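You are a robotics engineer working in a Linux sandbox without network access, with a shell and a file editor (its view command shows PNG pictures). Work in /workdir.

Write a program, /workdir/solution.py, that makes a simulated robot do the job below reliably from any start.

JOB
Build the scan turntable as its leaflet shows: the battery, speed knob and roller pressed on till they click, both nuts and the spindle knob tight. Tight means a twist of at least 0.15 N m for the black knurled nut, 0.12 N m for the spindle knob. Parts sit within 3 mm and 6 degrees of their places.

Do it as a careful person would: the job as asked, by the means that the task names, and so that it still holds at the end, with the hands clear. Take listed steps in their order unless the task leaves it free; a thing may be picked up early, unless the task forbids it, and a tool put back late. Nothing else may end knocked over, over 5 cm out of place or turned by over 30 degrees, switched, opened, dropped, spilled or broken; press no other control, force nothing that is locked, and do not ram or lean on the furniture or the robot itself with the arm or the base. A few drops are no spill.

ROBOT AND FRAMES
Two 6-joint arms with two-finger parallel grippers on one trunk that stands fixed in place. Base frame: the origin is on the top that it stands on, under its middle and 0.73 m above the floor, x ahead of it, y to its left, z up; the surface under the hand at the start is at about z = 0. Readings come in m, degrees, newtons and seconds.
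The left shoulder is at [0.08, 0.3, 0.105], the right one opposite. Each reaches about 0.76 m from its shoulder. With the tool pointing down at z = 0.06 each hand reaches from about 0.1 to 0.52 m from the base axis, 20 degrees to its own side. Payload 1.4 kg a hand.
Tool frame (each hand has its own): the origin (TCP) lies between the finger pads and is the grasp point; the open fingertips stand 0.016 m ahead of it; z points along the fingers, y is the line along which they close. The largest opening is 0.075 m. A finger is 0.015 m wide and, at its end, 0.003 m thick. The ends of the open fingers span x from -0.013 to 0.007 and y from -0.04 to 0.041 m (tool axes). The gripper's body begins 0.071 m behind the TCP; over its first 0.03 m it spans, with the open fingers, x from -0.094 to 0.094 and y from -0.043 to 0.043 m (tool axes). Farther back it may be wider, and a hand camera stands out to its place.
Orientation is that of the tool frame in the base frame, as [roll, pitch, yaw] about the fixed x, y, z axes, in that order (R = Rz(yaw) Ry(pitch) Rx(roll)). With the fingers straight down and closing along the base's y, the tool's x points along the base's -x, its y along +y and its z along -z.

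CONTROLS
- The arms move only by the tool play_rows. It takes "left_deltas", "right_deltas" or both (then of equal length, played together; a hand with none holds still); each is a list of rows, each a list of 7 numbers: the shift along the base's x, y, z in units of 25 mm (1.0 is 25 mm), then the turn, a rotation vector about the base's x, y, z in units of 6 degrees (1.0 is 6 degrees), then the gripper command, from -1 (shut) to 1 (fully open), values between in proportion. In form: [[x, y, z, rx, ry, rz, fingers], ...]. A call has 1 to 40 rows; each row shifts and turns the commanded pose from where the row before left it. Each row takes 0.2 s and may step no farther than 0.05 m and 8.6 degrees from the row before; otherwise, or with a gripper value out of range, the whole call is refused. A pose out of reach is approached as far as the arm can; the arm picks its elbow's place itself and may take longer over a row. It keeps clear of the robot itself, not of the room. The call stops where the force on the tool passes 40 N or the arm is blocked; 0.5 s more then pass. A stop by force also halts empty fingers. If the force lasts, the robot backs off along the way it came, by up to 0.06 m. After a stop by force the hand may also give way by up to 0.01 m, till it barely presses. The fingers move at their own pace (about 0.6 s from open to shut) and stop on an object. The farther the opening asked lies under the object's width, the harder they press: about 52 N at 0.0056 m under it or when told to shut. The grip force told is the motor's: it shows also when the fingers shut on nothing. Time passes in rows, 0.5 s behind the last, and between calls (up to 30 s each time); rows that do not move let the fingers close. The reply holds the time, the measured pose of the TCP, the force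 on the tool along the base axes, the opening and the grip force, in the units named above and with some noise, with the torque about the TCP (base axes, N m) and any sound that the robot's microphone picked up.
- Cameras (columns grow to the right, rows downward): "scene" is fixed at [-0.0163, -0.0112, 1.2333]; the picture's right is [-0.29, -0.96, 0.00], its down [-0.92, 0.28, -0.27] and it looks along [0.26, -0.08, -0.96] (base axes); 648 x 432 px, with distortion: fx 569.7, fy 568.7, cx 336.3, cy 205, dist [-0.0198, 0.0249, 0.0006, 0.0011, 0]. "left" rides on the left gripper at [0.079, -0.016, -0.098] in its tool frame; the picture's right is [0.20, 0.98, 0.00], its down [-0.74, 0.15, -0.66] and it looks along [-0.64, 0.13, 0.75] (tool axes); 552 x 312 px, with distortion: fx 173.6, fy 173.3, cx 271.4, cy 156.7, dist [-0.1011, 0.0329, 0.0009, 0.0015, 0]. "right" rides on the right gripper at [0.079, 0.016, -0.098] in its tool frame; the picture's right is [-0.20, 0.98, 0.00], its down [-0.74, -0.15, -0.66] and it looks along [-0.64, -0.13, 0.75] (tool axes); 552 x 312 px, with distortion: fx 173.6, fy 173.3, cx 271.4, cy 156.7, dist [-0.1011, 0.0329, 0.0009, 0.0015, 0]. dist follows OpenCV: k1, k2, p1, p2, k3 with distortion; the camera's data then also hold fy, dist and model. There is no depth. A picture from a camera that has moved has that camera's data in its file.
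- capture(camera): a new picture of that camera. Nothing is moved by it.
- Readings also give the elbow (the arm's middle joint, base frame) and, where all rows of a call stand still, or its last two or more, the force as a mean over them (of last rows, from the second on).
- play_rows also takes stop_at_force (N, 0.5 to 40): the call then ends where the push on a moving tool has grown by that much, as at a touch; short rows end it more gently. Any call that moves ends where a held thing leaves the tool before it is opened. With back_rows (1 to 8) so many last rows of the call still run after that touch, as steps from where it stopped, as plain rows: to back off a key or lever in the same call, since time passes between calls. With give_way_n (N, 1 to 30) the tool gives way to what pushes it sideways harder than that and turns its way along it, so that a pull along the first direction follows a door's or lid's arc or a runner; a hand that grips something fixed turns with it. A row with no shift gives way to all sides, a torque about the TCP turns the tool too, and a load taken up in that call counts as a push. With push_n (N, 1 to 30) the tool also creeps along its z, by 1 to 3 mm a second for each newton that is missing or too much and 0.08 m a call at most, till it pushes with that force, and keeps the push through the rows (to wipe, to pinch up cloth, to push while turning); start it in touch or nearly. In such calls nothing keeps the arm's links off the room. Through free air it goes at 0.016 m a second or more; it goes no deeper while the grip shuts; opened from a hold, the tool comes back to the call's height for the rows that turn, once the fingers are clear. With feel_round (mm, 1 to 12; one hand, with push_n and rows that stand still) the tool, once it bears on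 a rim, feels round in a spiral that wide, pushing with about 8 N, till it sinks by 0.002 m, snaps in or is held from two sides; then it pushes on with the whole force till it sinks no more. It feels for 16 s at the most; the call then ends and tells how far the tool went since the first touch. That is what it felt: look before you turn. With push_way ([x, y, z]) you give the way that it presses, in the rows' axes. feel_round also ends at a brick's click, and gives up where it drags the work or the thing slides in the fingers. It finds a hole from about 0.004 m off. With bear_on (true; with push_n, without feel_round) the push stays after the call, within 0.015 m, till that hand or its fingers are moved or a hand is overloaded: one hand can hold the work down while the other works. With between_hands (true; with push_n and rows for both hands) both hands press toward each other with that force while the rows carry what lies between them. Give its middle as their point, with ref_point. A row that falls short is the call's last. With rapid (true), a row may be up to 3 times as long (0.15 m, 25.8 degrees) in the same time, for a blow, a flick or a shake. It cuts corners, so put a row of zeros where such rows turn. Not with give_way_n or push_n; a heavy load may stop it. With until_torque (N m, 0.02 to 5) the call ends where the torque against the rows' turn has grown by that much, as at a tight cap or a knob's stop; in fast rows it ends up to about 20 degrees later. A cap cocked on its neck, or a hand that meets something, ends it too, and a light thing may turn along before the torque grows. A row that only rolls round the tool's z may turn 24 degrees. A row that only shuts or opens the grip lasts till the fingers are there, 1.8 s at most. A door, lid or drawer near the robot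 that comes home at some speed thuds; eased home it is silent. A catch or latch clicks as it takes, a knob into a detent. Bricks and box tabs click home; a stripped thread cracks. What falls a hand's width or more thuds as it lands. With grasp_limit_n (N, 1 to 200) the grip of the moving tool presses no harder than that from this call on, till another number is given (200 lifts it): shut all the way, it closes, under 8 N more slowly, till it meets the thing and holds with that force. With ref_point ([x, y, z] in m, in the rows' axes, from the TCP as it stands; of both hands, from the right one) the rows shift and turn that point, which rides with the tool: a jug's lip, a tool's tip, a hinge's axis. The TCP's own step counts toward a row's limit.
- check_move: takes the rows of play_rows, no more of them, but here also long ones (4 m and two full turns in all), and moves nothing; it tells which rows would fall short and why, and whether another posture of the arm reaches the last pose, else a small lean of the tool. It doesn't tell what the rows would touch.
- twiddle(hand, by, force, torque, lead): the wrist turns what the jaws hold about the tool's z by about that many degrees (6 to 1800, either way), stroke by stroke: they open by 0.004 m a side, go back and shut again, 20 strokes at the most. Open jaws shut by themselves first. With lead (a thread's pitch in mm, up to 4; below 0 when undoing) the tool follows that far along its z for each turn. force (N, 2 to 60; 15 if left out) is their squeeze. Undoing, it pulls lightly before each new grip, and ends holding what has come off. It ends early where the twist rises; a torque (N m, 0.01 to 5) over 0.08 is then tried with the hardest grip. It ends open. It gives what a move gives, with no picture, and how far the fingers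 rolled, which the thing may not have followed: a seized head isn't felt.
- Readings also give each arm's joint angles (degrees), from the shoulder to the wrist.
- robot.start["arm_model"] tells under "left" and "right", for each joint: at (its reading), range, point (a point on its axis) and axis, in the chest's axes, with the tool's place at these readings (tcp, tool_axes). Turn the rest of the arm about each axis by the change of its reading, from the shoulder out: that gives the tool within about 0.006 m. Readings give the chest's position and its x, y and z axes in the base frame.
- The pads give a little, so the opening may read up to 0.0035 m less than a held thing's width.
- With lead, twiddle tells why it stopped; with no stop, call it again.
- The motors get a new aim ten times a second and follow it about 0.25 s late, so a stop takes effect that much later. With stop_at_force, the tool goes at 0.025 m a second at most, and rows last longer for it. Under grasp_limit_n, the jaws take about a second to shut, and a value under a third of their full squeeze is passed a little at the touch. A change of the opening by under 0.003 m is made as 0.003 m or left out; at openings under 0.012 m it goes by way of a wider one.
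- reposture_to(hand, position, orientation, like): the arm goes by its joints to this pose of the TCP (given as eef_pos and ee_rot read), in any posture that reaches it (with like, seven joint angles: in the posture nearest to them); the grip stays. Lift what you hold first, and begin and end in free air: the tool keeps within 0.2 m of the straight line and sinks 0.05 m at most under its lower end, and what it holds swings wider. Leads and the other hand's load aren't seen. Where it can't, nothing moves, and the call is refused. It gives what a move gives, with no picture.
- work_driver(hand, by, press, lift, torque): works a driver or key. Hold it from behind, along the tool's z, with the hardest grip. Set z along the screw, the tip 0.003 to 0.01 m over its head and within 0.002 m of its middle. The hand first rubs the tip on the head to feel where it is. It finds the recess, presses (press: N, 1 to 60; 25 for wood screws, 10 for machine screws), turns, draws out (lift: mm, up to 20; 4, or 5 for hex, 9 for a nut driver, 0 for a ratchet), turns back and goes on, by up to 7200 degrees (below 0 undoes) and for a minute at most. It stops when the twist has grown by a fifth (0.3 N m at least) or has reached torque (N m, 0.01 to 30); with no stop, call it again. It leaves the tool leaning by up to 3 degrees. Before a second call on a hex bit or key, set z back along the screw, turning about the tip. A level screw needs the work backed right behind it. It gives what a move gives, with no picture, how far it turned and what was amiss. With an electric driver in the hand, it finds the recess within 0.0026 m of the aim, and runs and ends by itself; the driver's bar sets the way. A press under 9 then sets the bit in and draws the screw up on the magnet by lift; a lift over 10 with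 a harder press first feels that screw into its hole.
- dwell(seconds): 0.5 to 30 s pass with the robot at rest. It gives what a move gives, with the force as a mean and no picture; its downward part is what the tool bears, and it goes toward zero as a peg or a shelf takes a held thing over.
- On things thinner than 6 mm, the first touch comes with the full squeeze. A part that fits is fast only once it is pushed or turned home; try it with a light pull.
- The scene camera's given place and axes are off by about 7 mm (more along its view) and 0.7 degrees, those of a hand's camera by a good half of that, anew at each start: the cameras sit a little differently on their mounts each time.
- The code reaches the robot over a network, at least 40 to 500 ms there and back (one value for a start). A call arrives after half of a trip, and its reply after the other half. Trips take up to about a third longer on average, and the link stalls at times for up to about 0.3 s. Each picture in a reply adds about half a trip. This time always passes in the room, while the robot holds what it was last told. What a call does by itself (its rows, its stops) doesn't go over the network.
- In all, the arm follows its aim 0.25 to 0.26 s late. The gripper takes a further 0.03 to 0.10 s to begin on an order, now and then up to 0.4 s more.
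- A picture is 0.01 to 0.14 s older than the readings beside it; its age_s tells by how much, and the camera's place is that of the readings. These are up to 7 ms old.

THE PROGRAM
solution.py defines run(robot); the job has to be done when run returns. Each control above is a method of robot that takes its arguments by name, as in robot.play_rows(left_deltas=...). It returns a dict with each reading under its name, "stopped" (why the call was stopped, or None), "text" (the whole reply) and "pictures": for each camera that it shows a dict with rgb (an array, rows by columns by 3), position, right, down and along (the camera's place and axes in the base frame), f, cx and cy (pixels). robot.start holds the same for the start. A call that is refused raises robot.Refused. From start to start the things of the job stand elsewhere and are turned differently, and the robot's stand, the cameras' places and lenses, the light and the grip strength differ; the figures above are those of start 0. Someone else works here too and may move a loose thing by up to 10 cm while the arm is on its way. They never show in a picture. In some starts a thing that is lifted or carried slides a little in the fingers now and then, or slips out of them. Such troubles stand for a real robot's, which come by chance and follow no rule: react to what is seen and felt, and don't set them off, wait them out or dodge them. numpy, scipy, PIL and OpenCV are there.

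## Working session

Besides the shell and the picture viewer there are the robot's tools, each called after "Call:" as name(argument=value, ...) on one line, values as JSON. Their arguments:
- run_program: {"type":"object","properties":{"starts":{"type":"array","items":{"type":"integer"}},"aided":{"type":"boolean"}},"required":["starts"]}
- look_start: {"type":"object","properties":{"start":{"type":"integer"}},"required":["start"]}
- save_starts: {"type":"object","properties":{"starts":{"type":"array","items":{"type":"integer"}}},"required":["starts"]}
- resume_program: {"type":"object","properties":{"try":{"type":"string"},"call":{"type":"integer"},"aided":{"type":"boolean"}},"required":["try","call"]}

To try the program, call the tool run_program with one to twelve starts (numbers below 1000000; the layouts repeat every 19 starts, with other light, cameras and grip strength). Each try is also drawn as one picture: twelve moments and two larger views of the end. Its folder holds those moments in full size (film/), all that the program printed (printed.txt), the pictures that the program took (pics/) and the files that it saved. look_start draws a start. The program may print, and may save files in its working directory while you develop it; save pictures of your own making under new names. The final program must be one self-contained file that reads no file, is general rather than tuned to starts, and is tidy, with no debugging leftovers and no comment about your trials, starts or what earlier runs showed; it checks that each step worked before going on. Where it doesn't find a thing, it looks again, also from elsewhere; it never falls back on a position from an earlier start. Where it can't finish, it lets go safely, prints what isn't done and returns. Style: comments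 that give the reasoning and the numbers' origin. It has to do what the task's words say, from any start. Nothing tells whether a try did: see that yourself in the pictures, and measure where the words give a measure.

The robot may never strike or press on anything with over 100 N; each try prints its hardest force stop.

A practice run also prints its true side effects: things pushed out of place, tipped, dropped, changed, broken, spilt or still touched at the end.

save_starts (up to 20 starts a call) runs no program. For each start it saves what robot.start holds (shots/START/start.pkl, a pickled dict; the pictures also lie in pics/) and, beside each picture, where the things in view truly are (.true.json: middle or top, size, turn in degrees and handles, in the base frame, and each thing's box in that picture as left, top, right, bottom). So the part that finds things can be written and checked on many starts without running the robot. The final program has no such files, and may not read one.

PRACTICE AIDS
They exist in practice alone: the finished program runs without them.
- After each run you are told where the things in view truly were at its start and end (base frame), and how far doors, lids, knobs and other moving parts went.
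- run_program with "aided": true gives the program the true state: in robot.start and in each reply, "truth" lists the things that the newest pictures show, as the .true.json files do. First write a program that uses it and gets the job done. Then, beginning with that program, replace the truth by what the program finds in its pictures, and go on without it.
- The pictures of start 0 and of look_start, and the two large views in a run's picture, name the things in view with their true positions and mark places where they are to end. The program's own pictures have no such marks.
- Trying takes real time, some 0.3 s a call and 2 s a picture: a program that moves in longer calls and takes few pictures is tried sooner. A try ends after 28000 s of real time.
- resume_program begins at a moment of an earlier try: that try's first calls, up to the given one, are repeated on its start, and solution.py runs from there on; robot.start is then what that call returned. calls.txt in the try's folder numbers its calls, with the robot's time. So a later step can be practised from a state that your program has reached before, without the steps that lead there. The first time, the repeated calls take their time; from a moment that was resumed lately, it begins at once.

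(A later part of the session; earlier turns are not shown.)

Call:
run_program(starts=[433,434,435,436,437,438,439,440,441,442,443,444])

```text
start 433: the program ran to its end; ended at 2077 s after 911 calls; force stops 0; side effects: none; picture: runs/055_start433/film.png
truly, at the start (base frame, m): turntable base middle [0.407, -0.245, 0.048], turned -90.0 degrees; speed controller middle [0.155, -0.086, 0.016], turned -20.0 degrees; can motor middle [0.253, -0.077, 0.02], turned 64.0 degrees; idler wheel middle [0.605, 0.041, 0.006], turned 176.0 degrees; drum wheel middle [0.271, 0.1, 0.011], turned -154.0 degrees; ball post middle [0.282, -0.164, 0.026], turned 64.0 degrees; ball post middle [0.547, -0.525, 0.026], turned 80.0 degrees; ball post middle [0.511, -0.344, 0.026], turned 100.0 degrees; motor bridge middle [0.44, -0.008, 0.005], turned -148.0 degrees; scan platter middle [0.447, -0.516, 0.011], turned -95.0 degrees; marker peg middle [0.49, -0.397, 0.022], turned 49.0 degrees; marker peg middle [0.211, -0.419, 0.022], turned -62.0 degrees; marker peg middle [0.167, -0.486, 0.022], turned -35.0 degrees; battery pack middle [0.23, -0.238, 0.01], turned 106.0 degrees; speed knob middle [0.281, -0.266, 0.008], turned 110.0 degrees; drive roller middle [0.141, -0.276, 0.007], turned 166.0 degrees
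truly, at the end (base frame, m): turntable base middle [0.406, -0.245, 0.048], turned -90.0 degrees; speed controller middle [0.372, -0.158, 0.03], turned -90.0 degrees; idler wheel middle [0.406, -0.247, 0.05], turned -95.0 degrees; ball post middle [0.407, -0.345, 0.04], turned -162.0 degrees; ball post middle [0.365, -0.274, 0.04], turned 110.0 degrees; motor bridge middle [0.405, -0.216, 0.063], turned 90.0 degrees; scan platter middle [0.406, -0.297, 0.077], turned -89.0 degrees; marker peg middle [0.447, -0.273, 0.094], turned 35.0 degrees; marker peg middle [0.407, -0.345, 0.094], turned -137.0 degrees; marker peg middle [0.364, -0.274, 0.094], turned -139.0 degrees; battery pack middle [0.443, -0.157, 0.024], turned 91.0 degrees; speed knob middle [0.372, -0.158, 0.043], turned -86.0 degrees; black knurled nut middle [0.362, -0.216, 0.076], turned 27.0 degrees; black knurled nut middle [0.448, -0.216, 0.076], turned -77.0 degrees; spindle knob middle [0.406, -0.297, 0.097], turned -79.0 degrees; depth camera plug middle [-0.136, -0.879, 0.063], turned -174.0 degrees
Trying anew: the battery is not where it was seen.

start 434: the program ran to its end; ended at 2382 s after 996 calls; force stops 0; side effects: none; picture: runs/055_start434/film.png
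truly, at the start (base frame, m): turntable base middle [0.439, -0.145, 0.048], turned -94.0 degrees; speed controller middle [0.16, -0.291, 0.016], turned 134.0 degrees; can motor middle [0.457, 0.034, 0.02], turned 36.0 degrees; idler wheel middle [0.416, 0.178, 0.006], turned 1.0 degrees; drum wheel middle [0.304, 0.0, 0.011], turned -93.0 degrees; ball post middle [0.278, -0.188, 0.026], turned 39.0 degrees; ball post middle [0.114, -0.45, 0.026], turned 110.0 degrees; motor bridge middle [0.514, 0.155, 0.005], turned -176.0 degrees; scan platter middle [0.462, -0.384, 0.011], turned -85.0 degrees; marker peg middle [0.359, -0.51, 0.022], turned 176.0 degrees; marker peg middle [0.326, -0.261, 0.022], turned 19.0 degrees; marker peg middle [0.149, -0.235, 0.022], turned 147.0 degrees; battery pack middle [0.223, -0.092, 0.01], turned 121.0 degrees; speed knob middle [0.114, -0.194, 0.008], turned 59.0 degrees; drive roller middle [0.386, 0.109, 0.007], turned 100.0 degrees; black knurled nut middle [0.31, 0.114, 0.008], turned -17.0 degrees
truly, at the end (base frame, m): turntable base middle [0.437, -0.145, 0.048], turned -94.0 degrees; speed controller middle [0.409, -0.056, 0.03], turned 86.0 degrees; can motor middle [0.438, -0.116, 0.034], turned 92.0 degrees; idler wheel middle [0.437, -0.147, 0.05], turned 27.0 degrees; drum wheel middle [0.433, -0.197, 0.055], turned -112.0 degrees; ball post middle [0.43, -0.245, 0.04], turned 6.0 degrees; ball post middle [0.476, -0.176, 0.04], turned -123.0 degrees; ball post middle [0.394, -0.17, 0.04], turned -59.0 degrees; motor bridge middle [0.439, -0.117, 0.063], turned 86.0 degrees; scan platter middle [0.433, -0.197, 0.077], turned -94.0 degrees; marker peg middle [0.476, -0.176, 0.094], turned -114.0 degrees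; marker peg middle [0.394, -0.17, 0.094], turned 89.0 degrees; marker peg middle [0.429, -0.244, 0.094], turned 23.0 degrees; battery pack middle [0.481, -0.06, 0.024], turned 87.0 degrees; speed knob middle [0.409, -0.056, 0.043], turned 100.0 degrees; drive roller middle [0.438, -0.116, 0.05], turned 125.0 degrees
Trying anew: stopped in row 19 (left hand): the held thing left the tool; the commanded pose is now the measured one.
Trying anew: the marker peg is not where it was seen.

start 435: the program ran to its end; ended at 2298 s after 962 calls; force stops 0; side effects: none; picture: runs/055_start435/film.png
truly, at the start (base frame, m): turntable base middle [0.411, -0.149, 0.048], turned -90.0 degrees; speed controller middle [0.308, 0.113, 0.016], turned 73.0 degrees; can motor middle [0.489, 0.072, 0.02], turned 13.0 degrees; idler wheel middle [0.239, 0.048, 0.006], turned 179.0 degrees; drum wheel middle [0.284, -0.14, 0.011], turned -24.0 degrees; ball post middle [0.514, -0.06, 0.026], turned 32.0 degrees; ball post middle [0.228, -0.448, 0.026], turned -156.0 degrees; ball post middle [0.254, -0.265, 0.026], turned -17.0 degrees; motor bridge middle [0.404, 0.17, 0.005], turned -50.0 degrees; scan platter middle [0.445, -0.401, 0.011], turned -93.0 degrees; marker peg middle [0.256, -0.21, 0.022], turned 82.0 degrees; marker peg middle [0.178, -0.167, 0.022], turned -138.0 degrees; battery pack middle [0.537, 0.204, 0.01], turned -38.0 degrees; speed knob middle [0.139, -0.24, 0.008], turned -20.0 degrees; drive roller middle [0.196, -0.265, 0.007], turned -54.0 degrees; black knurled nut middle [0.368, 0.015, 0.008], turned -48.0 degrees
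truly, at the end (base frame, m): turntable base middle [0.41, -0.149, 0.048], turned -90.0 degrees; speed controller middle [0.377, -0.062, 0.03], turned 90.0 degrees; can motor middle [0.41, -0.121, 0.034], turned -3.0 degrees; idler wheel middle [0.41, -0.151, 0.05], turned 119.0 degrees; drum wheel middle [0.41, -0.201, 0.055], turned 66.0 degrees; ball post middle [0.452, -0.177, 0.04], turned 17.0 degrees; ball post middle [0.369, -0.177, 0.04], turned 25.0 degrees; ball post middle [0.41, -0.249, 0.04], turned -164.0 degrees; motor bridge middle [0.41, -0.12, 0.063], turned -90.0 degrees; scan platter middle [0.41, -0.201, 0.077], turned -90.0 degrees; marker peg middle [0.451, -0.177, 0.094], turned 142.0 degrees; marker peg middle [0.41, -0.249, 0.094], turned 53.0 degrees; marker peg middle [0.369, -0.177, 0.094], turned -47.0 degrees; battery pack middle [0.448, -0.061, 0.024], turned -90.0 degrees; speed knob middle [0.377, -0.062, 0.043], turned 54.0 degrees; drive roller middle [0.41, -0.121, 0.05], turned 67.0 degrees
Trying anew: the ball post is not where it was seen.
Trying anew: the bridge is not between the fingers.

start 436: the program ran to its end; ended at 3109 s after 1075 calls; force stops 0; side effects: none; picture: runs/055_start436/film.png
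truly, at the start (base frame, m): turntable base middle [0.401, -0.058, 0.048], turned -94.0 degrees; speed controller middle [0.197, 0.16, 0.016], turned -113.0 degrees; can motor middle [0.456, 0.203, 0.02], turned 64.0 degrees; idler wheel middle [0.316, 0.297, 0.006], turned 33.0 degrees; drum wheel middle [0.343, 0.136, 0.011], turned -115.0 degrees; ball post middle [0.23, -0.145, 0.026], turned 109.0 degrees; ball post middle [0.254, -0.299, 0.026], turned -124.0 degrees; ball post middle [0.139, -0.267, 0.026], turned 54.0 degrees; motor bridge middle [0.516, 0.309, 0.005], turned -166.0 degrees; scan platter middle [0.494, -0.357, 0.011], turned 88.0 degrees; marker peg middle [0.168, 0.04, 0.022], turned 30.0 degrees; marker peg middle [0.272, 0.011, 0.022], turned 74.0 degrees; marker peg middle [0.319, -0.396, 0.022], turned 79.0 degrees; battery pack middle [0.124, 0.121, 0.01], turned 169.0 degrees; speed knob middle [0.425, 0.114, 0.008], turned 175.0 degrees; drive roller middle [0.206, 0.03, 0.007], turned -103.0 degrees
truly, at the end (base frame, m): turntable base middle [0.399, -0.058, 0.048], turned -94.0 degrees; speed controller middle [0.371, 0.031, 0.03], turned -94.0 degrees; can motor middle [0.401, -0.03, 0.034], turned -30.0 degrees; idler wheel middle [0.399, -0.06, 0.05], turned 29.0 degrees; ball post middle [0.357, -0.084, 0.04], turned -145.0 degrees; motor bridge middle [0.401, -0.029, 0.063], turned -94.0 degrees; scan platter middle [0.396, -0.111, 0.077], turned 146.0 degrees; marker peg middle [0.356, -0.084, 0.094], turned 42.0 degrees; marker peg middle [0.393, -0.158, 0.094], turned 39.0 degrees; marker peg middle [0.44, -0.089, 0.094], turned 151.0 degrees; battery pack middle [0.443, 0.027, 0.025], turned 87.0 degrees; speed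 knob middle [0.371, 0.031, 0.043], turned -175.0 degrees; black knurled nut middle [0.444, -0.032, 0.076], turned 135.0 degrees; black knurled nut middle [0.358, -0.027, 0.076], turned -115.0 degrees; spindle knob middle [0.396, -0.11, 0.097], turned 7.0 degrees; depth camera plug middle [-0.136, -0.679, 0.063], turned -174.0 degrees

start 437: the program ran to its end; ended at 1324 s after 544 calls; force stops 1, the hardest at 42 N; side effects: none; picture: runs/055_start437/film.png
truly, at the start (base frame, m): turntable base middle [0.411, -0.223, 0.048], turned -89.0 degrees; speed controller middle [0.357, 0.08, 0.016], turned 65.0 degrees; can motor middle [0.303, -0.127, 0.02], turned 64.0 degrees; idler wheel middle [0.458, -0.037, 0.006], turned 33.0 degrees; drum wheel middle [0.156, -0.215, 0.011], turned -170.0 degrees; ball post middle [0.256, -0.313, 0.026], turned -135.0 degrees; ball post middle [0.371, -0.6, 0.026], turned -52.0 degrees; ball post middle [0.095, -0.484, 0.026], turned -30.0 degrees; motor bridge middle [0.099, -0.07, 0.005], turned 170.0 degrees; scan platter middle [0.51, -0.577, 0.011], turned 52.0 degrees; marker peg middle [0.174, -0.319, 0.022], turned -54.0 degrees; marker peg middle [0.411, -0.417, 0.022], turned 166.0 degrees; marker peg middle [0.295, -0.345, 0.022], turned -113.0 degrees; battery pack middle [0.482, 0.1, 0.01], turned 107.0 degrees; speed knob middle [0.286, -0.05, 0.008], turned 57.0 degrees; drive roller middle [0.326, -0.021, 0.007], turned -130.0 degrees
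truly, at the end (base frame, m): turntable base middle [0.411, -0.223, 0.048], turned -89.0 degrees; speed controller middle [0.376, -0.136, 0.03], turned 91.0 degrees; can motor middle [0.336, -0.05, 0.02], turned 59.0 degrees; idler wheel middle [0.458, -0.037, 0.006], turned 33.0 degrees; drum wheel middle [0.156, -0.215, 0.011], turned -170.0 degrees; ball post middle [0.256, -0.313, 0.026], turned -135.0 degrees; ball post middle [0.371, -0.6, 0.026], turned -52.0 degrees; ball post middle [0.095, -0.484, 0.026], turned -30.0 degrees; motor bridge middle [0.099, -0.07, 0.005], turned 170.0 degrees; scan platter middle [0.51, -0.577, 0.011], turned 52.0 degrees; marker peg middle [0.174, -0.319, 0.022], turned -54.0 degrees; marker peg middle [0.411, -0.417, 0.022], turned 166.0 degrees; marker peg middle [0.295, -0.345, 0.022], turned -113.0 degrees; battery pack middle [0.342, 0.034, 0.01], turned 152.0 degrees; speed knob middle [0.286, -0.05, 0.008], turned 57.0 degrees; drive roller middle [0.317, -0.026, 0.008], turned -53.0 degrees
Trying anew: stopped in row 6 (right hand): the arm was blocked (hand on something outside); the commanded pose is now the measured one.
Trying anew: the fingers did not close on the battery.
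Trying anew: the battery is not between the fingers.
Trying anew: the battery is not where it was seen.
Trying anew: the battery is not where it was seen.
Trying anew: stopped in row 4 (right hand): the force on the tool passed its limit at 42 N (the readings are from after the stop); the commanded pose is now the measured one.
Giving up: there were too many setbacks.  Not fitted: battery, motor, speed knob, roller, idler, drum, ball post, ball post, ball post, bridge, nut, nut, platter, spindle knob, marker peg, marker peg, marker peg.

start 438: the program ran to its end; ended at 6816 s after 2464 calls; force stops 0; side effects: none; picture: runs/055_start438/film.png
truly, at the start (base frame, m): turntable base middle [0.4, -0.063, 0.048], turned -93.0 degrees; speed controller middle [0.37, 0.174, 0.016], turned -123.0 degrees; can motor middle [0.271, 0.282, 0.02], turned -177.0 degrees; idler wheel middle [0.495, 0.321, 0.006], turned -9.0 degrees; drum wheel middle [0.152, -0.034, 0.011], turned 179.0 degrees; ball post middle [0.262, -0.161, 0.026], turned 161.0 degrees; ball post middle [0.17, -0.173, 0.026], turned 39.0 degrees; ball post middle [0.259, -0.406, 0.026], turned -108.0 degrees; motor bridge middle [0.25, 0.059, 0.005], turned -99.0 degrees; scan platter middle [0.447, -0.305, 0.011], turned -89.0 degrees; marker peg middle [0.19, -0.113, 0.022], turned -154.0 degrees; marker peg middle [0.521, -0.105, 0.022], turned -133.0 degrees; marker peg middle [0.207, -0.217, 0.022], turned -118.0 degrees; battery pack middle [0.488, 0.148, 0.01], turned -135.0 degrees; speed knob middle [0.266, 0.172, 0.008], turned -125.0 degrees; drive roller middle [0.284, 0.123, 0.007], turned -73.0 degrees
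truly, at the end (base frame, m): 
Trying anew: the fingers do not close well on the nut.
Trying anew: the nut has come off its thread.
Trying anew: no grip takes the nut to its place.
Trying anew: the nut is not on its thread.
Trying anew: there is no room for this grip on the nut.
Trying anew: the nut is not on its thread.
Trying anew: the nut is not on its thread.
Trying anew: the nut is not on its thread.
Trying anew: there is no room for this grip on the nut.
Trying anew: the nut is not on its thread.
Trying anew: the nut is not on its thread.
Trying anew: no grip takes the nut to its place.
Giving up: there were too many setbacks.  Not fitted: nut, platter, spindle knob, marker peg, marker peg, marker peg.

start 439: the program ran to its end; ended at 10052 s after 3784 calls; force stops 0; side effects: none; picture: runs/055_start439/film.png
truly, at the start (base frame, m): turntable base middle [0.407, -0.095, 0.048], turned -90.0 degrees; speed controller middle [0.336, 0.227, 0.016], turned 17.0 degrees; can motor middle [0.51, -0.185, 0.02], turned -131.0 degrees; idler wheel middle [0.564, 0.163, 0.006], turned -167.0 degrees; drum wheel middle [0.421, 0.149, 0.011], turned -90.0 degrees; ball post middle [0.32, 0.079, 0.026], turned -107.0 degrees; ball post middle [0.191, -0.306, 0.026], turned 132.0 degrees; motor bridge middle [0.142, 0.015, 0.005], turned -13.0 degrees; scan platter middle [0.446, -0.308, 0.011], turned -85.0 degrees; marker peg middle [0.293, -0.233, 0.022], turned -22.0 degrees; marker peg middle [0.37, 0.067, 0.022], turned 81.0 degrees; marker peg middle [0.294, -0.174, 0.022], turned 53.0 degrees; battery pack middle [0.636, 0.218, 0.01], turned 94.0 degrees; speed knob middle [0.199, 0.002, 0.008], turned -26.0 degrees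; drive roller middle [0.202, -0.068, 0.007], turned -123.0 degrees; black knurled nut middle [0.213, -0.402, 0.008], turned -31.0 degrees
truly, at the end (base frame, m): turntable base middle [0.395, -0.095, 0.048], turned -85.0 degrees; speed controller middle [0.354, -0.011, 0.03], turned -85.0 degrees; can motor middle [0.393, -0.067, 0.034], turned -81.0 degrees; idler wheel middle [0.395, -0.097, 0.05], turned -176.0 degrees; drum wheel middle [0.4, -0.147, 0.055], turned -100.0 degrees; ball post middle [0.404, -0.194, 0.04], turned -55.0 degrees; ball post middle [0.439, -0.119, 0.04], turned 28.0 degrees; ball post middle [0.357, -0.127, 0.04], turned -58.0 degrees; motor bridge middle [0.393, -0.067, 0.063], turned -85.0 degrees; scan platter middle [0.446, -0.308, 0.011], turned -85.0 degrees; marker peg middle [0.293, -0.233, 0.022], turned -22.0 degrees; marker peg middle [0.37, 0.067, 0.022], turned 81.0 degrees; marker peg middle [0.294, -0.174, 0.022], turned 53.0 degrees; battery pack middle [0.425, -0.004, 0.024], turned 96.0 degrees; speed knob middle [0.354, -0.011, 0.043], turned -36.0 degrees; black knurled nut middle [0.35, -0.07, 0.076], turned 40.0 degrees
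Trying anew: stopped in row 6 (right hand): the held thing left the tool; the commanded pose is now the measured one.
Trying anew: the nut is not on its thread.
Trying anew: the nut is not on its thread.
Trying anew: the nut is not on its thread.
Trying anew: the nut is not on its thread.
Trying anew: the nut is not on its thread.
Trying anew: the nut is not on its thread.
Trying anew: the nut is not on its thread.
Trying anew: the nut is not on its thread.
Trying anew: the nut is not on its thread.
Trying anew: the nut is not on its thread.
Trying anew: the nut is not on its thread.
Giving up: there were too many setbacks.  Not fitted: nut, platter, spindle knob, marker peg, marker peg, marker peg.

start 440: the program ran to its end; ended at 2093 s after 961 calls; force stops 0; side effects: none; picture: runs/055_start440/film.png
truly, at the start (base frame, m): turntable base middle [0.355, -0.084, 0.048], turned -92.0 degrees; speed controller middle [0.102, -0.038, 0.016], turned -68.0 degrees; can motor middle [0.188, 0.021, 0.02], turned -149.0 degrees; idler wheel middle [0.437, 0.181, 0.006], turned 63.0 degrees; drum wheel middle [0.187, 0.217, 0.011], turned 169.0 degrees; ball post middle [0.161, -0.404, 0.026], turned 99.0 degrees; ball post middle [0.244, 0.007, 0.026], turned 56.0 degrees; ball post middle [0.228, -0.195, 0.026], turned -5.0 degrees; motor bridge middle [0.456, 0.273, 0.005], turned -48.0 degrees; scan platter middle [0.406, -0.376, 0.011], turned -87.0 degrees; marker peg middle [0.214, -0.333, 0.022], turned -175.0 degrees; marker peg middle [0.409, -0.241, 0.022], turned -24.0 degrees; battery pack middle [0.326, 0.128, 0.01], turned -161.0 degrees; speed knob middle [0.172, -0.203, 0.008], turned -141.0 degrees; drive roller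 middle [0.134, 0.156, 0.007], turned 87.0 degrees; black knurled nut middle [0.269, 0.074, 0.008], turned -20.0 degrees
truly, at the end (base frame, m): turntable base middle [0.353, -0.084, 0.048], turned -92.0 degrees; speed controller middle [0.322, 0.005, 0.03], turned -92.0 degrees; can motor middle [0.354, -0.056, 0.034], turned -90.0 degrees; idler wheel middle [0.353, -0.086, 0.05], turned 45.0 degrees; ball post middle [0.311, -0.111, 0.04], turned -53.0 degrees; motor bridge middle [0.354, -0.055, 0.063], turned -92.0 degrees; scan platter middle [0.352, -0.136, 0.077], turned -91.0 degrees; marker peg middle [0.352, -0.184, 0.094], turned 123.0 degrees; marker peg middle [0.394, -0.113, 0.094], turned -38.0 degrees; marker peg middle [0.311, -0.112, 0.094], turned 29.0 degrees; battery pack middle [0.394, 0.002, 0.024], turned 88.0 degrees; speed knob middle [0.322, 0.005, 0.043], turned -126.0 degrees; black knurled nut middle [0.397, -0.057, 0.076], turned -42.0 degrees; black knurled nut middle [0.311, -0.054, 0.076], turned -37.0 degrees; spindle knob middle [0.351, -0.136, 0.097], turned -130.0 degrees; depth camera lead middle [-0.062, -0.693, 0.039]
Trying anew: the motor is not where it was seen.
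Trying anew: stopped in row 4 (right hand): the held thing left the tool; the commanded pose is now the measured one.

start 441: the program ran to its end; ended at 2671 s after 1290 calls; force stops 0; side effects: none; picture: runs/055_start441/film.png
truly, at the start (base frame, m): turntable base middle [0.407, -0.045, 0.048], turned -90.0 degrees; speed controller middle [0.297, 0.291, 0.016], turned 103.0 degrees; can motor middle [0.305, -0.152, 0.02], turned -147.0 degrees; idler wheel middle [0.535, 0.243, 0.006], turned -38.0 degrees; drum wheel middle [0.377, 0.129, 0.011], turned 12.0 degrees; ball post middle [0.472, -0.354, 0.026], turned 89.0 degrees; ball post middle [0.13, -0.345, 0.026], turned 121.0 degrees; motor bridge middle [0.15, 0.05, 0.005], turned -70.0 degrees; scan platter middle [0.586, -0.337, 0.011], turned 91.0 degrees; marker peg middle [0.265, -0.075, 0.022], turned -26.0 degrees; marker peg middle [0.466, -0.394, 0.022], turned 132.0 degrees; marker peg middle [0.252, 0.057, 0.022], turned 55.0 degrees; battery pack middle [0.438, 0.292, 0.01], turned -19.0 degrees; speed knob middle [0.463, 0.136, 0.008], turned 121.0 degrees; drive roller middle [0.227, 0.197, 0.007], turned 142.0 degrees; black knurled nut middle [0.504, -0.118, 0.008], turned -15.0 degrees
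truly, at the end (base frame, m): turntable base middle [0.407, -0.045, 0.048], turned -90.0 degrees; speed controller middle [0.374, 0.043, 0.03], turned -90.0 degrees; idler wheel middle [0.407, -0.047, 0.05], turned -52.0 degrees; drum wheel middle [0.407, -0.097, 0.055], turned 10.0 degrees; ball post middle [0.408, -0.145, 0.04], turned 133.0 degrees; ball post middle [0.366, -0.073, 0.04], turned -51.0 degrees; ball post middle [0.449, -0.074, 0.04], turned -33.0 degrees; motor bridge middle [0.407, -0.017, 0.063], turned 90.0 degrees; scan platter middle [0.408, -0.097, 0.077], turned 150.0 degrees; marker peg middle [0.449, -0.073, 0.094], turned -131.0 degrees; marker peg middle [0.408, -0.145, 0.094], turned -168.0 degrees; marker peg middle [0.366, -0.073, 0.094], turned 55.0 degrees; battery pack middle [0.446, 0.043, 0.024], turned -90.0 degrees; speed knob middle [0.374, 0.043, 0.043], turned 122.0 degrees; black knurled nut middle [0.451, -0.016, 0.076], turned -60.0 degrees; black knurled nut middle [0.365, -0.016, 0.076], turned -80.0 degrees
Trying anew: the speed controller is not where it was seen.
Trying anew: the battery is not where it was seen.
Trying anew: there is no room for this grip on the ball post.
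Trying anew: out of reach.
Trying anew: no grip takes the ball post to its place.
Trying anew: the ball post is not where it was seen.

start 442: the program ran to its end; ended at 2314 s after 968 calls; force stops 0; side effects: none; picture: runs/055_start442/film.png
truly, at the start (base frame, m): turntable base middle [0.407, -0.045, 0.048], turned -90.0 degrees; speed controller middle [0.135, 0.088, 0.016], turned -122.0 degrees; can motor middle [0.562, 0.263, 0.02], turned 62.0 degrees; idler wheel middle [0.111, 0.176, 0.006], turned 120.0 degrees; drum wheel middle [0.47, 0.299, 0.011], turned 84.0 degrees; ball post middle [0.503, -0.354, 0.026], turned 107.0 degrees; ball post middle [0.131, -0.163, 0.026], turned 23.0 degrees; ball post middle [0.287, -0.409, 0.026], turned -159.0 degrees; motor bridge middle [0.426, 0.144, 0.005], turned 104.0 degrees; scan platter middle [0.453, -0.258, 0.011], turned 0.0 degrees; marker peg middle [0.192, -0.109, 0.022], turned 37.0 degrees; marker peg middle [0.221, -0.361, 0.022], turned 28.0 degrees; marker peg middle [0.381, -0.414, 0.022], turned -42.0 degrees; battery pack middle [0.324, 0.326, 0.01], turned 18.0 degrees; speed knob middle [0.134, -0.014, 0.008], turned 86.0 degrees; drive roller middle [0.24, -0.113, 0.007], turned 139.0 degrees
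truly, at the end (base frame, m): turntable base middle [0.407, -0.045, 0.048], turned -90.0 degrees; speed controller middle [0.373, 0.043, 0.03], turned -90.0 degrees; idler wheel middle [0.408, -0.047, 0.05], turned -121.0 degrees; drum wheel middle [0.408, -0.097, 0.055], turned -8.0 degrees; ball post middle [0.449, -0.073, 0.04], turned -179.0 degrees; ball post middle [0.366, -0.073, 0.04], turned 98.0 degrees; ball post middle [0.407, -0.145, 0.04], turned 80.0 degrees; motor bridge middle [0.407, -0.016, 0.063], turned 91.0 degrees; scan platter middle [0.407, -0.097, 0.077], turned 30.0 degrees; marker peg middle [0.366, -0.073, 0.094], turned 64.0 degrees; marker peg middle [0.407, -0.144, 0.094], turned -18.0 degrees; marker peg middle [0.449, -0.073, 0.094], turned 34.0 degrees; battery pack middle [0.446, 0.043, 0.024], turned -90.0 degrees; speed knob middle [0.373, 0.043, 0.043], turned 86.0 degrees; black knurled nut middle [0.364, -0.016, 0.076], turned 168.0 degrees; black knurled nut middle [0.45, -0.016, 0.076], turned -87.0 degrees
Trying anew: the idler cannot be fitted as it is held.

start 443: the program ran to its end; ended at 2581 s after 990 calls; force stops 0; side effects: none; picture: runs/055_start443/film.png
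truly, at the start (base frame, m): turntable base middle [0.403, 0.0, 0.048], turned 88.0 degrees; speed controller middle [0.441, 0.404, 0.016], turned 6.0 degrees; can motor middle [0.154, 0.257, 0.02], turned 60.0 degrees; idler wheel middle [0.554, 0.297, 0.006], turned 159.0 degrees; drum wheel middle [0.286, 0.197, 0.011], turned 113.0 degrees; ball post middle [0.24, -0.298, 0.026], turned -13.0 degrees; ball post middle [0.097, -0.099, 0.026], turned -116.0 degrees; ball post middle [0.441, -0.324, 0.026], turned -159.0 degrees; motor bridge middle [0.434, 0.257, 0.005], turned 109.0 degrees; scan platter middle [0.453, -0.21, 0.011], turned -89.0 degrees; marker peg middle [0.512, -0.093, 0.022], turned 46.0 degrees; marker peg middle [0.315, -0.338, 0.022], turned 68.0 degrees; marker peg middle [0.281, -0.1, 0.022], turned -125.0 degrees; battery pack middle [0.243, 0.069, 0.01], turned -23.0 degrees; speed knob middle [0.333, 0.339, 0.008], turned 68.0 degrees; drive roller middle [0.196, -0.053, 0.007], turned -143.0 degrees
truly, at the end (base frame, m): turntable base middle [0.404, -0.001, 0.048], turned 88.0 degrees; speed controller middle [0.435, -0.09, 0.03], turned -91.0 degrees; idler wheel middle [0.404, 0.001, 0.05], turned 98.0 degrees; ball post middle [0.364, 0.029, 0.04], turned 106.0 degrees; ball post middle [0.407, 0.099, 0.04], turned -41.0 degrees; motor bridge middle [0.402, -0.029, 0.063], turned 88.0 degrees; scan platter middle [0.406, 0.051, 0.077], turned -33.0 degrees; marker peg middle [0.446, 0.026, 0.094], turned 45.0 degrees; marker peg middle [0.363, 0.029, 0.094], turned 64.0 degrees; marker peg middle [0.408, 0.099, 0.094], turned -98.0 degrees; battery pack middle [0.363, -0.087, 0.024], turned -92.0 degrees; speed knob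 middle [0.435, -0.09, 0.043], turned 82.0 degrees; black knurled nut middle [0.446, -0.031, 0.076], turned 137.0 degrees; black knurled nut middle [0.36, -0.028, 0.076], turned -159.0 degrees; spindle knob middle [0.406, 0.051, 0.097], turned 39.0 degrees; depth camera plug middle [-0.136, -0.629, 0.063], turned -174.0 degrees

start 444: the program ran to its end; ended at 2190 s after 916 calls; force stops 0; side effects: none; picture: runs/055_start444/film.png
truly, at the start (base frame, m): turntable base middle [0.407, -0.059, 0.048], turned -74.0 degrees; speed controller middle [0.235, 0.144, 0.016], turned -118.0 degrees; can motor middle [0.148, 0.178, 0.02], turned -154.0 degrees; idler wheel middle [0.563, 0.253, 0.006], turned 146.0 degrees; drum wheel middle [0.467, 0.168, 0.011], turned -75.0 degrees; ball post middle [0.219, -0.101, 0.026], turned 97.0 degrees; ball post middle [0.402, -0.418, 0.026], turned 155.0 degrees; ball post middle [0.377, -0.255, 0.026], turned 178.0 degrees; motor bridge middle [0.299, 0.304, 0.005], turned 149.0 degrees; scan platter middle [0.467, -0.275, 0.011], turned -90.0 degrees; marker peg middle [0.468, -0.371, 0.022], turned -177.0 degrees; marker peg middle [0.183, -0.35, 0.022], turned -140.0 degrees; marker peg middle [0.255, -0.239, 0.022], turned -49.0 degrees; battery pack middle [0.313, 0.211, 0.01], turned 3.0 degrees; speed knob middle [0.193, -0.038, 0.008], turned -47.0 degrees; drive roller middle [0.197, 0.209, 0.007], turned 137.0 degrees
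truly, at the end (base frame, m): turntable base middle [0.406, -0.06, 0.048], turned -74.0 degrees; speed controller middle [0.35, 0.016, 0.03], turned -75.0 degrees; idler wheel middle [0.407, -0.061, 0.05], turned 146.0 degrees; drum wheel middle [0.42, -0.11, 0.055], turned -59.0 degrees; ball post middle [0.433, -0.156, 0.04], turned -111.0 degrees; ball post middle [0.374, -0.098, 0.04], turned -175.0 degrees; ball post middle [0.454, -0.076, 0.04], turned 178.0 degrees; motor bridge middle [0.399, -0.032, 0.063], turned -74.0 degrees; scan platter middle [0.42, -0.11, 0.077], turned -74.0 degrees; marker peg middle [0.453, -0.076, 0.094], turned -86.0 degrees; marker peg middle [0.433, -0.156, 0.094], turned 176.0 degrees; marker peg middle [0.374, -0.098, 0.094], turned 146.0 degrees; battery pack middle [0.419, 0.035, 0.024], turned -74.0 degrees; speed knob middle [0.35, 0.016, 0.043], turned -46.0 degrees; black knurled nut middle [0.357, -0.044, 0.076], turned -179.0 degrees; black knurled nut middle [0.44, -0.021, 0.076], turned -83.0 degrees
Trying anew: the motor is not where it was seen.
```

```bash
cd /workdir/runs; for s in 437 438 439; do ls 055_start$s/pics/*.png | wc -l; ls 055_start$s/pics/*.png | xargs -n1 basename | sort -n | sed -n '1,4p;$p' | tr '\n' ' '; done; cat 055_start437/pics/$(ls 055_start437/pics | sort -n | grep right.json | tail -1) | head -40 | tr -d '\n ' 
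```

```text
140
000_left.png 000_right.png 000_scene.png 005_scene.png 587_right.png 254
000_left.png 000_right.png 000_scene.png 005_scene.png 2544_scene.png 287
000_left.png 000_right.png 000_scene.png 005_scene.png 3856_right.png {"position":[0.4262,-0.0253,0.1204],"right":[-0.6472,-0.7574,0.0869],"down":[-0.4808,0.494,0.7244],"along":[-0.5916,0.427,-0.6838],"f":173.6,"cx":271.4,"cy":156.7,"fy":173.3,"dist":[-0.1011,0.0329,0.0009,0.0015,0],"model":"radial","age_s":0.042}
```

View /workdir/runs/055_start437/film.png

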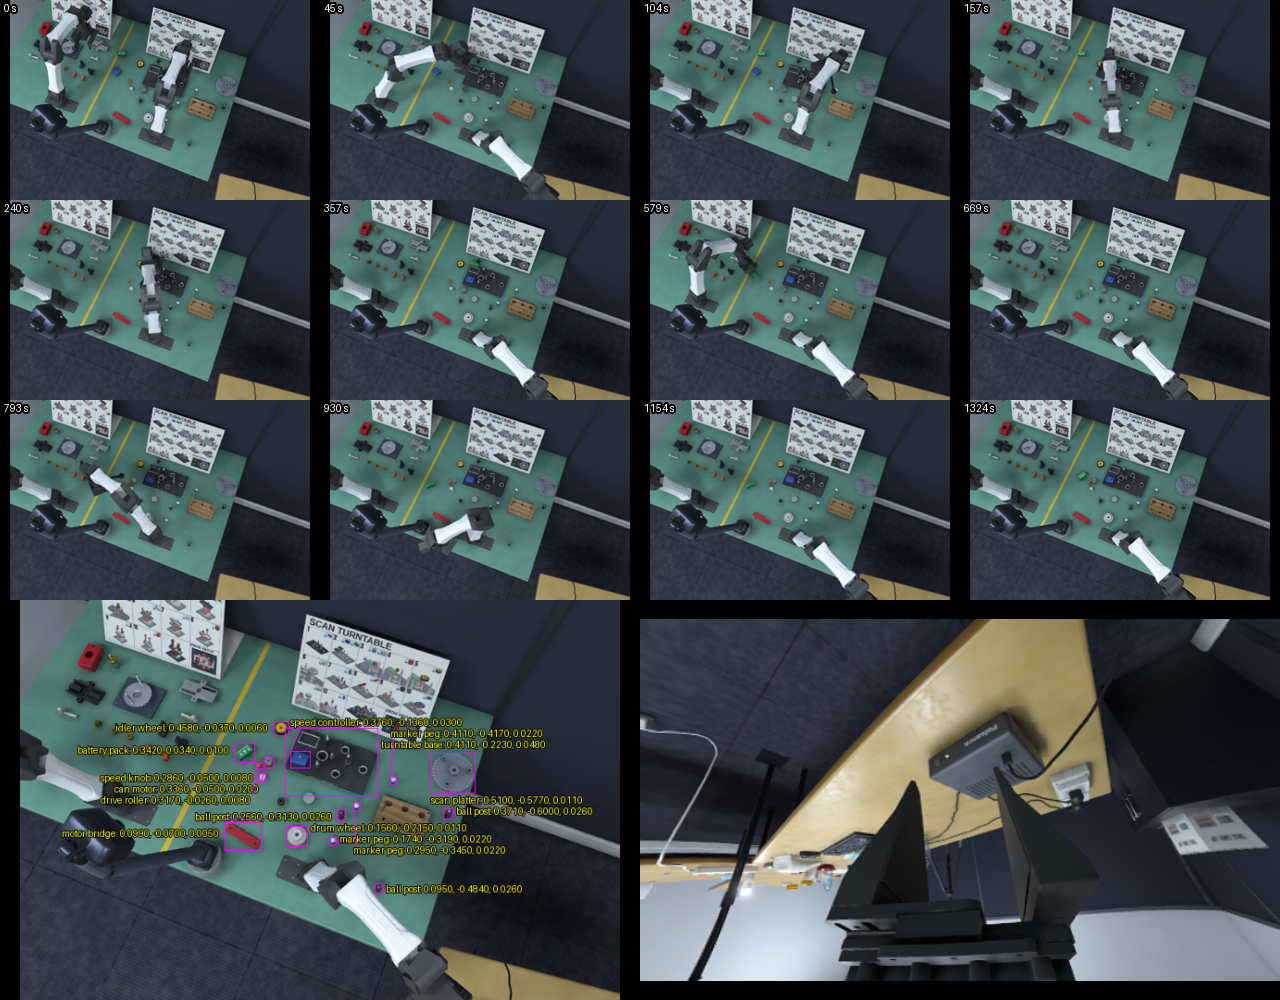

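View /workdir/runs/055_start438/film.png

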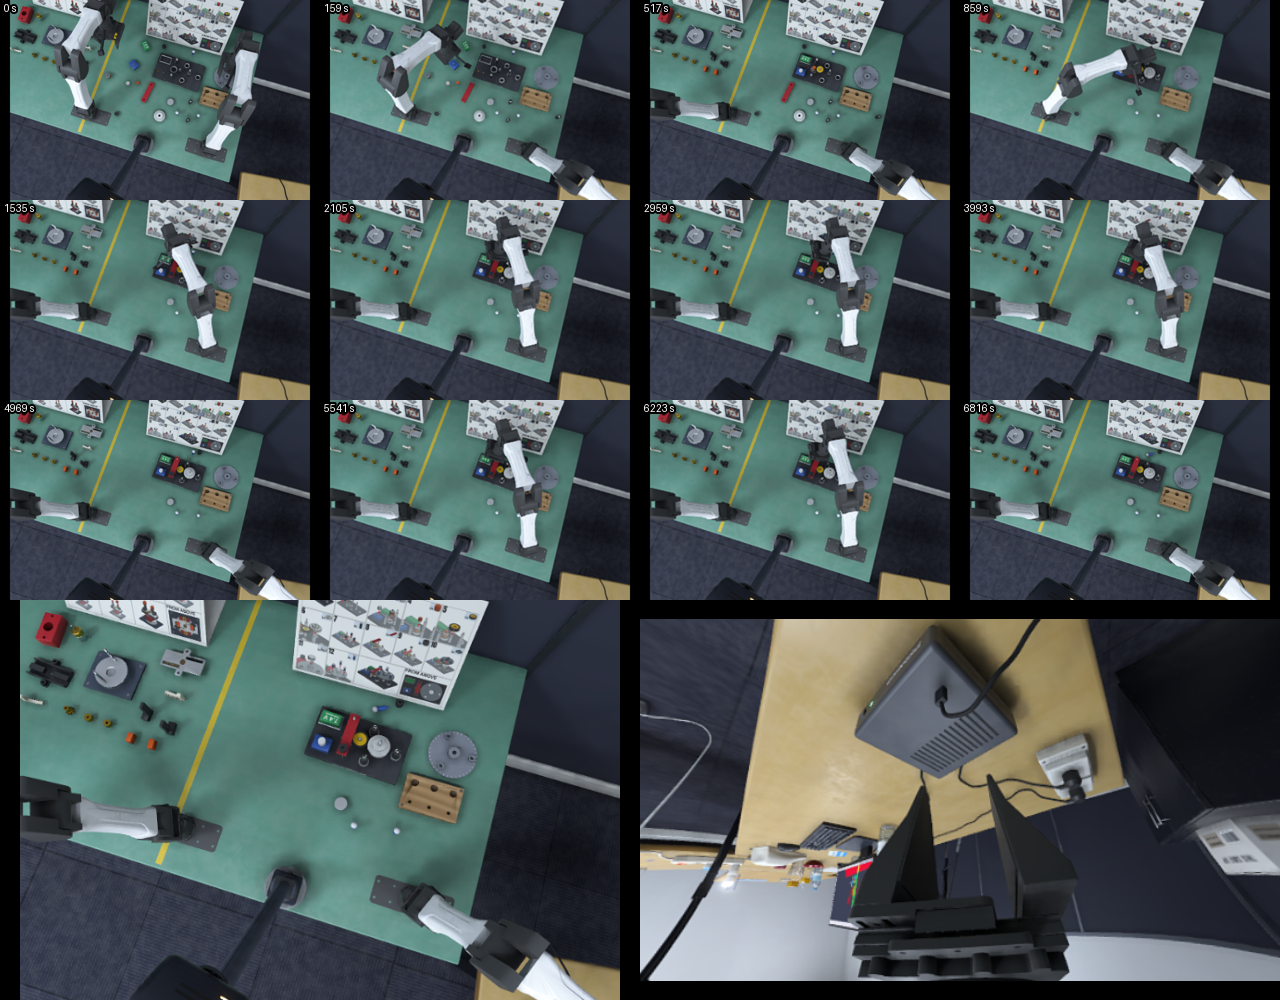

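View /workdir/runs/055_start439/film.png

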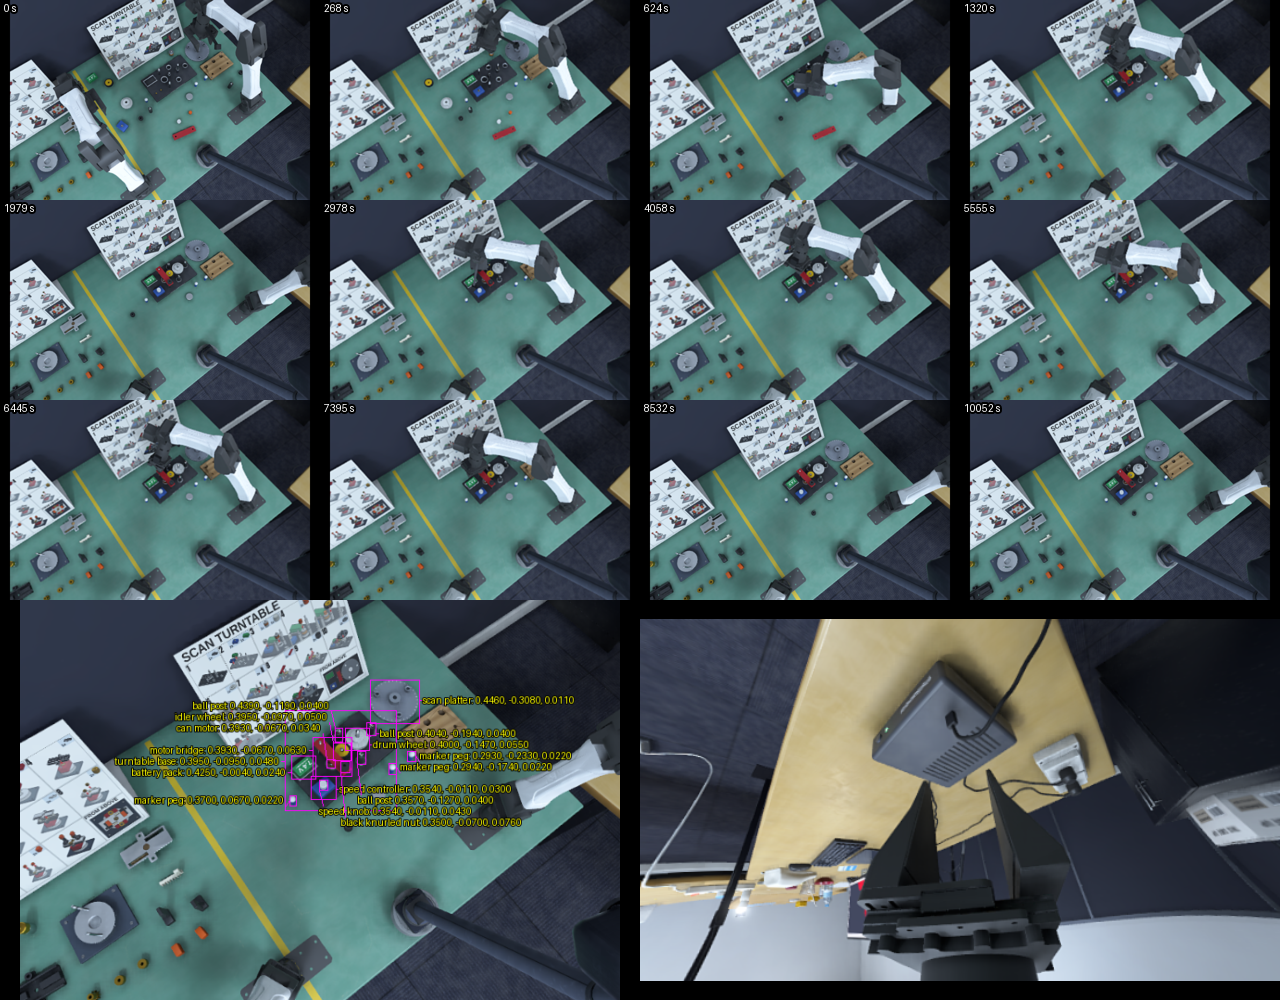

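```bash
cd /workdir; ls; ls runs | tail -20; ls runs/055_start438 runs/055_start438/pics | head -50; cat runs/055_start438/printed.txt
```

```text
dev
pics
runs
shots
solution.py
start0
v
051_start428
051_start429
051_start430
051_start431
051_start432
052_start422
053_start422
054_start422
055_start433
055_start434
055_start435
055_start436
055_start437
055_start438
055_start439
055_start440
055_start441
055_start442
055_start443
055_start444
runs/055_start438:
calls.txt
film
film.png
pics
printed.txt
solution.py

runs/055_start438/pics:
000_left.json
000_left.png
000_right.json
000_right.png
000_scene.json
000_scene.png
005_scene.json
005_scene.png
010_left.json
010_left.png
014_left.json
014_left.png
015_left.json
015_left.png
018_left.json
018_left.png
023_left.json
023_left.png
026_left.json
026_left.png
027_left.json
027_left.png
032_left.json
032_left.png
036_left.json
036_left.png
040_left.json
040_left.png
046_right.json
046_right.png
050_right.json
050_right.png
053_right.json
053_right.png
058_right.json
058_right.png
062_right.json
062_right.png
063_right.json
063_right.png
067_right.json
Trying anew: the fingers do not close well on the nut.
Trying anew: the nut has come off its thread.
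Trying anew: no grip takes the nut to its place.
Trying anew: the nut is not on its thread.
Trying anew: there is no room for this grip on the nut.
Trying anew: the nut is not on its thread.
Trying anew: the nut is not on its thread.
Trying anew: the nut is not on its thread.
Trying anew: there is no room for this grip on the nut.
Trying anew: the nut is not on its thread.
Trying anew: the nut is not on its thread.
Trying anew: no grip takes the nut to its place.
Giving up: there were too many setbacks.  Not fitted: nut, platter, spindle knob, marker peg, marker peg, marker peg.
```

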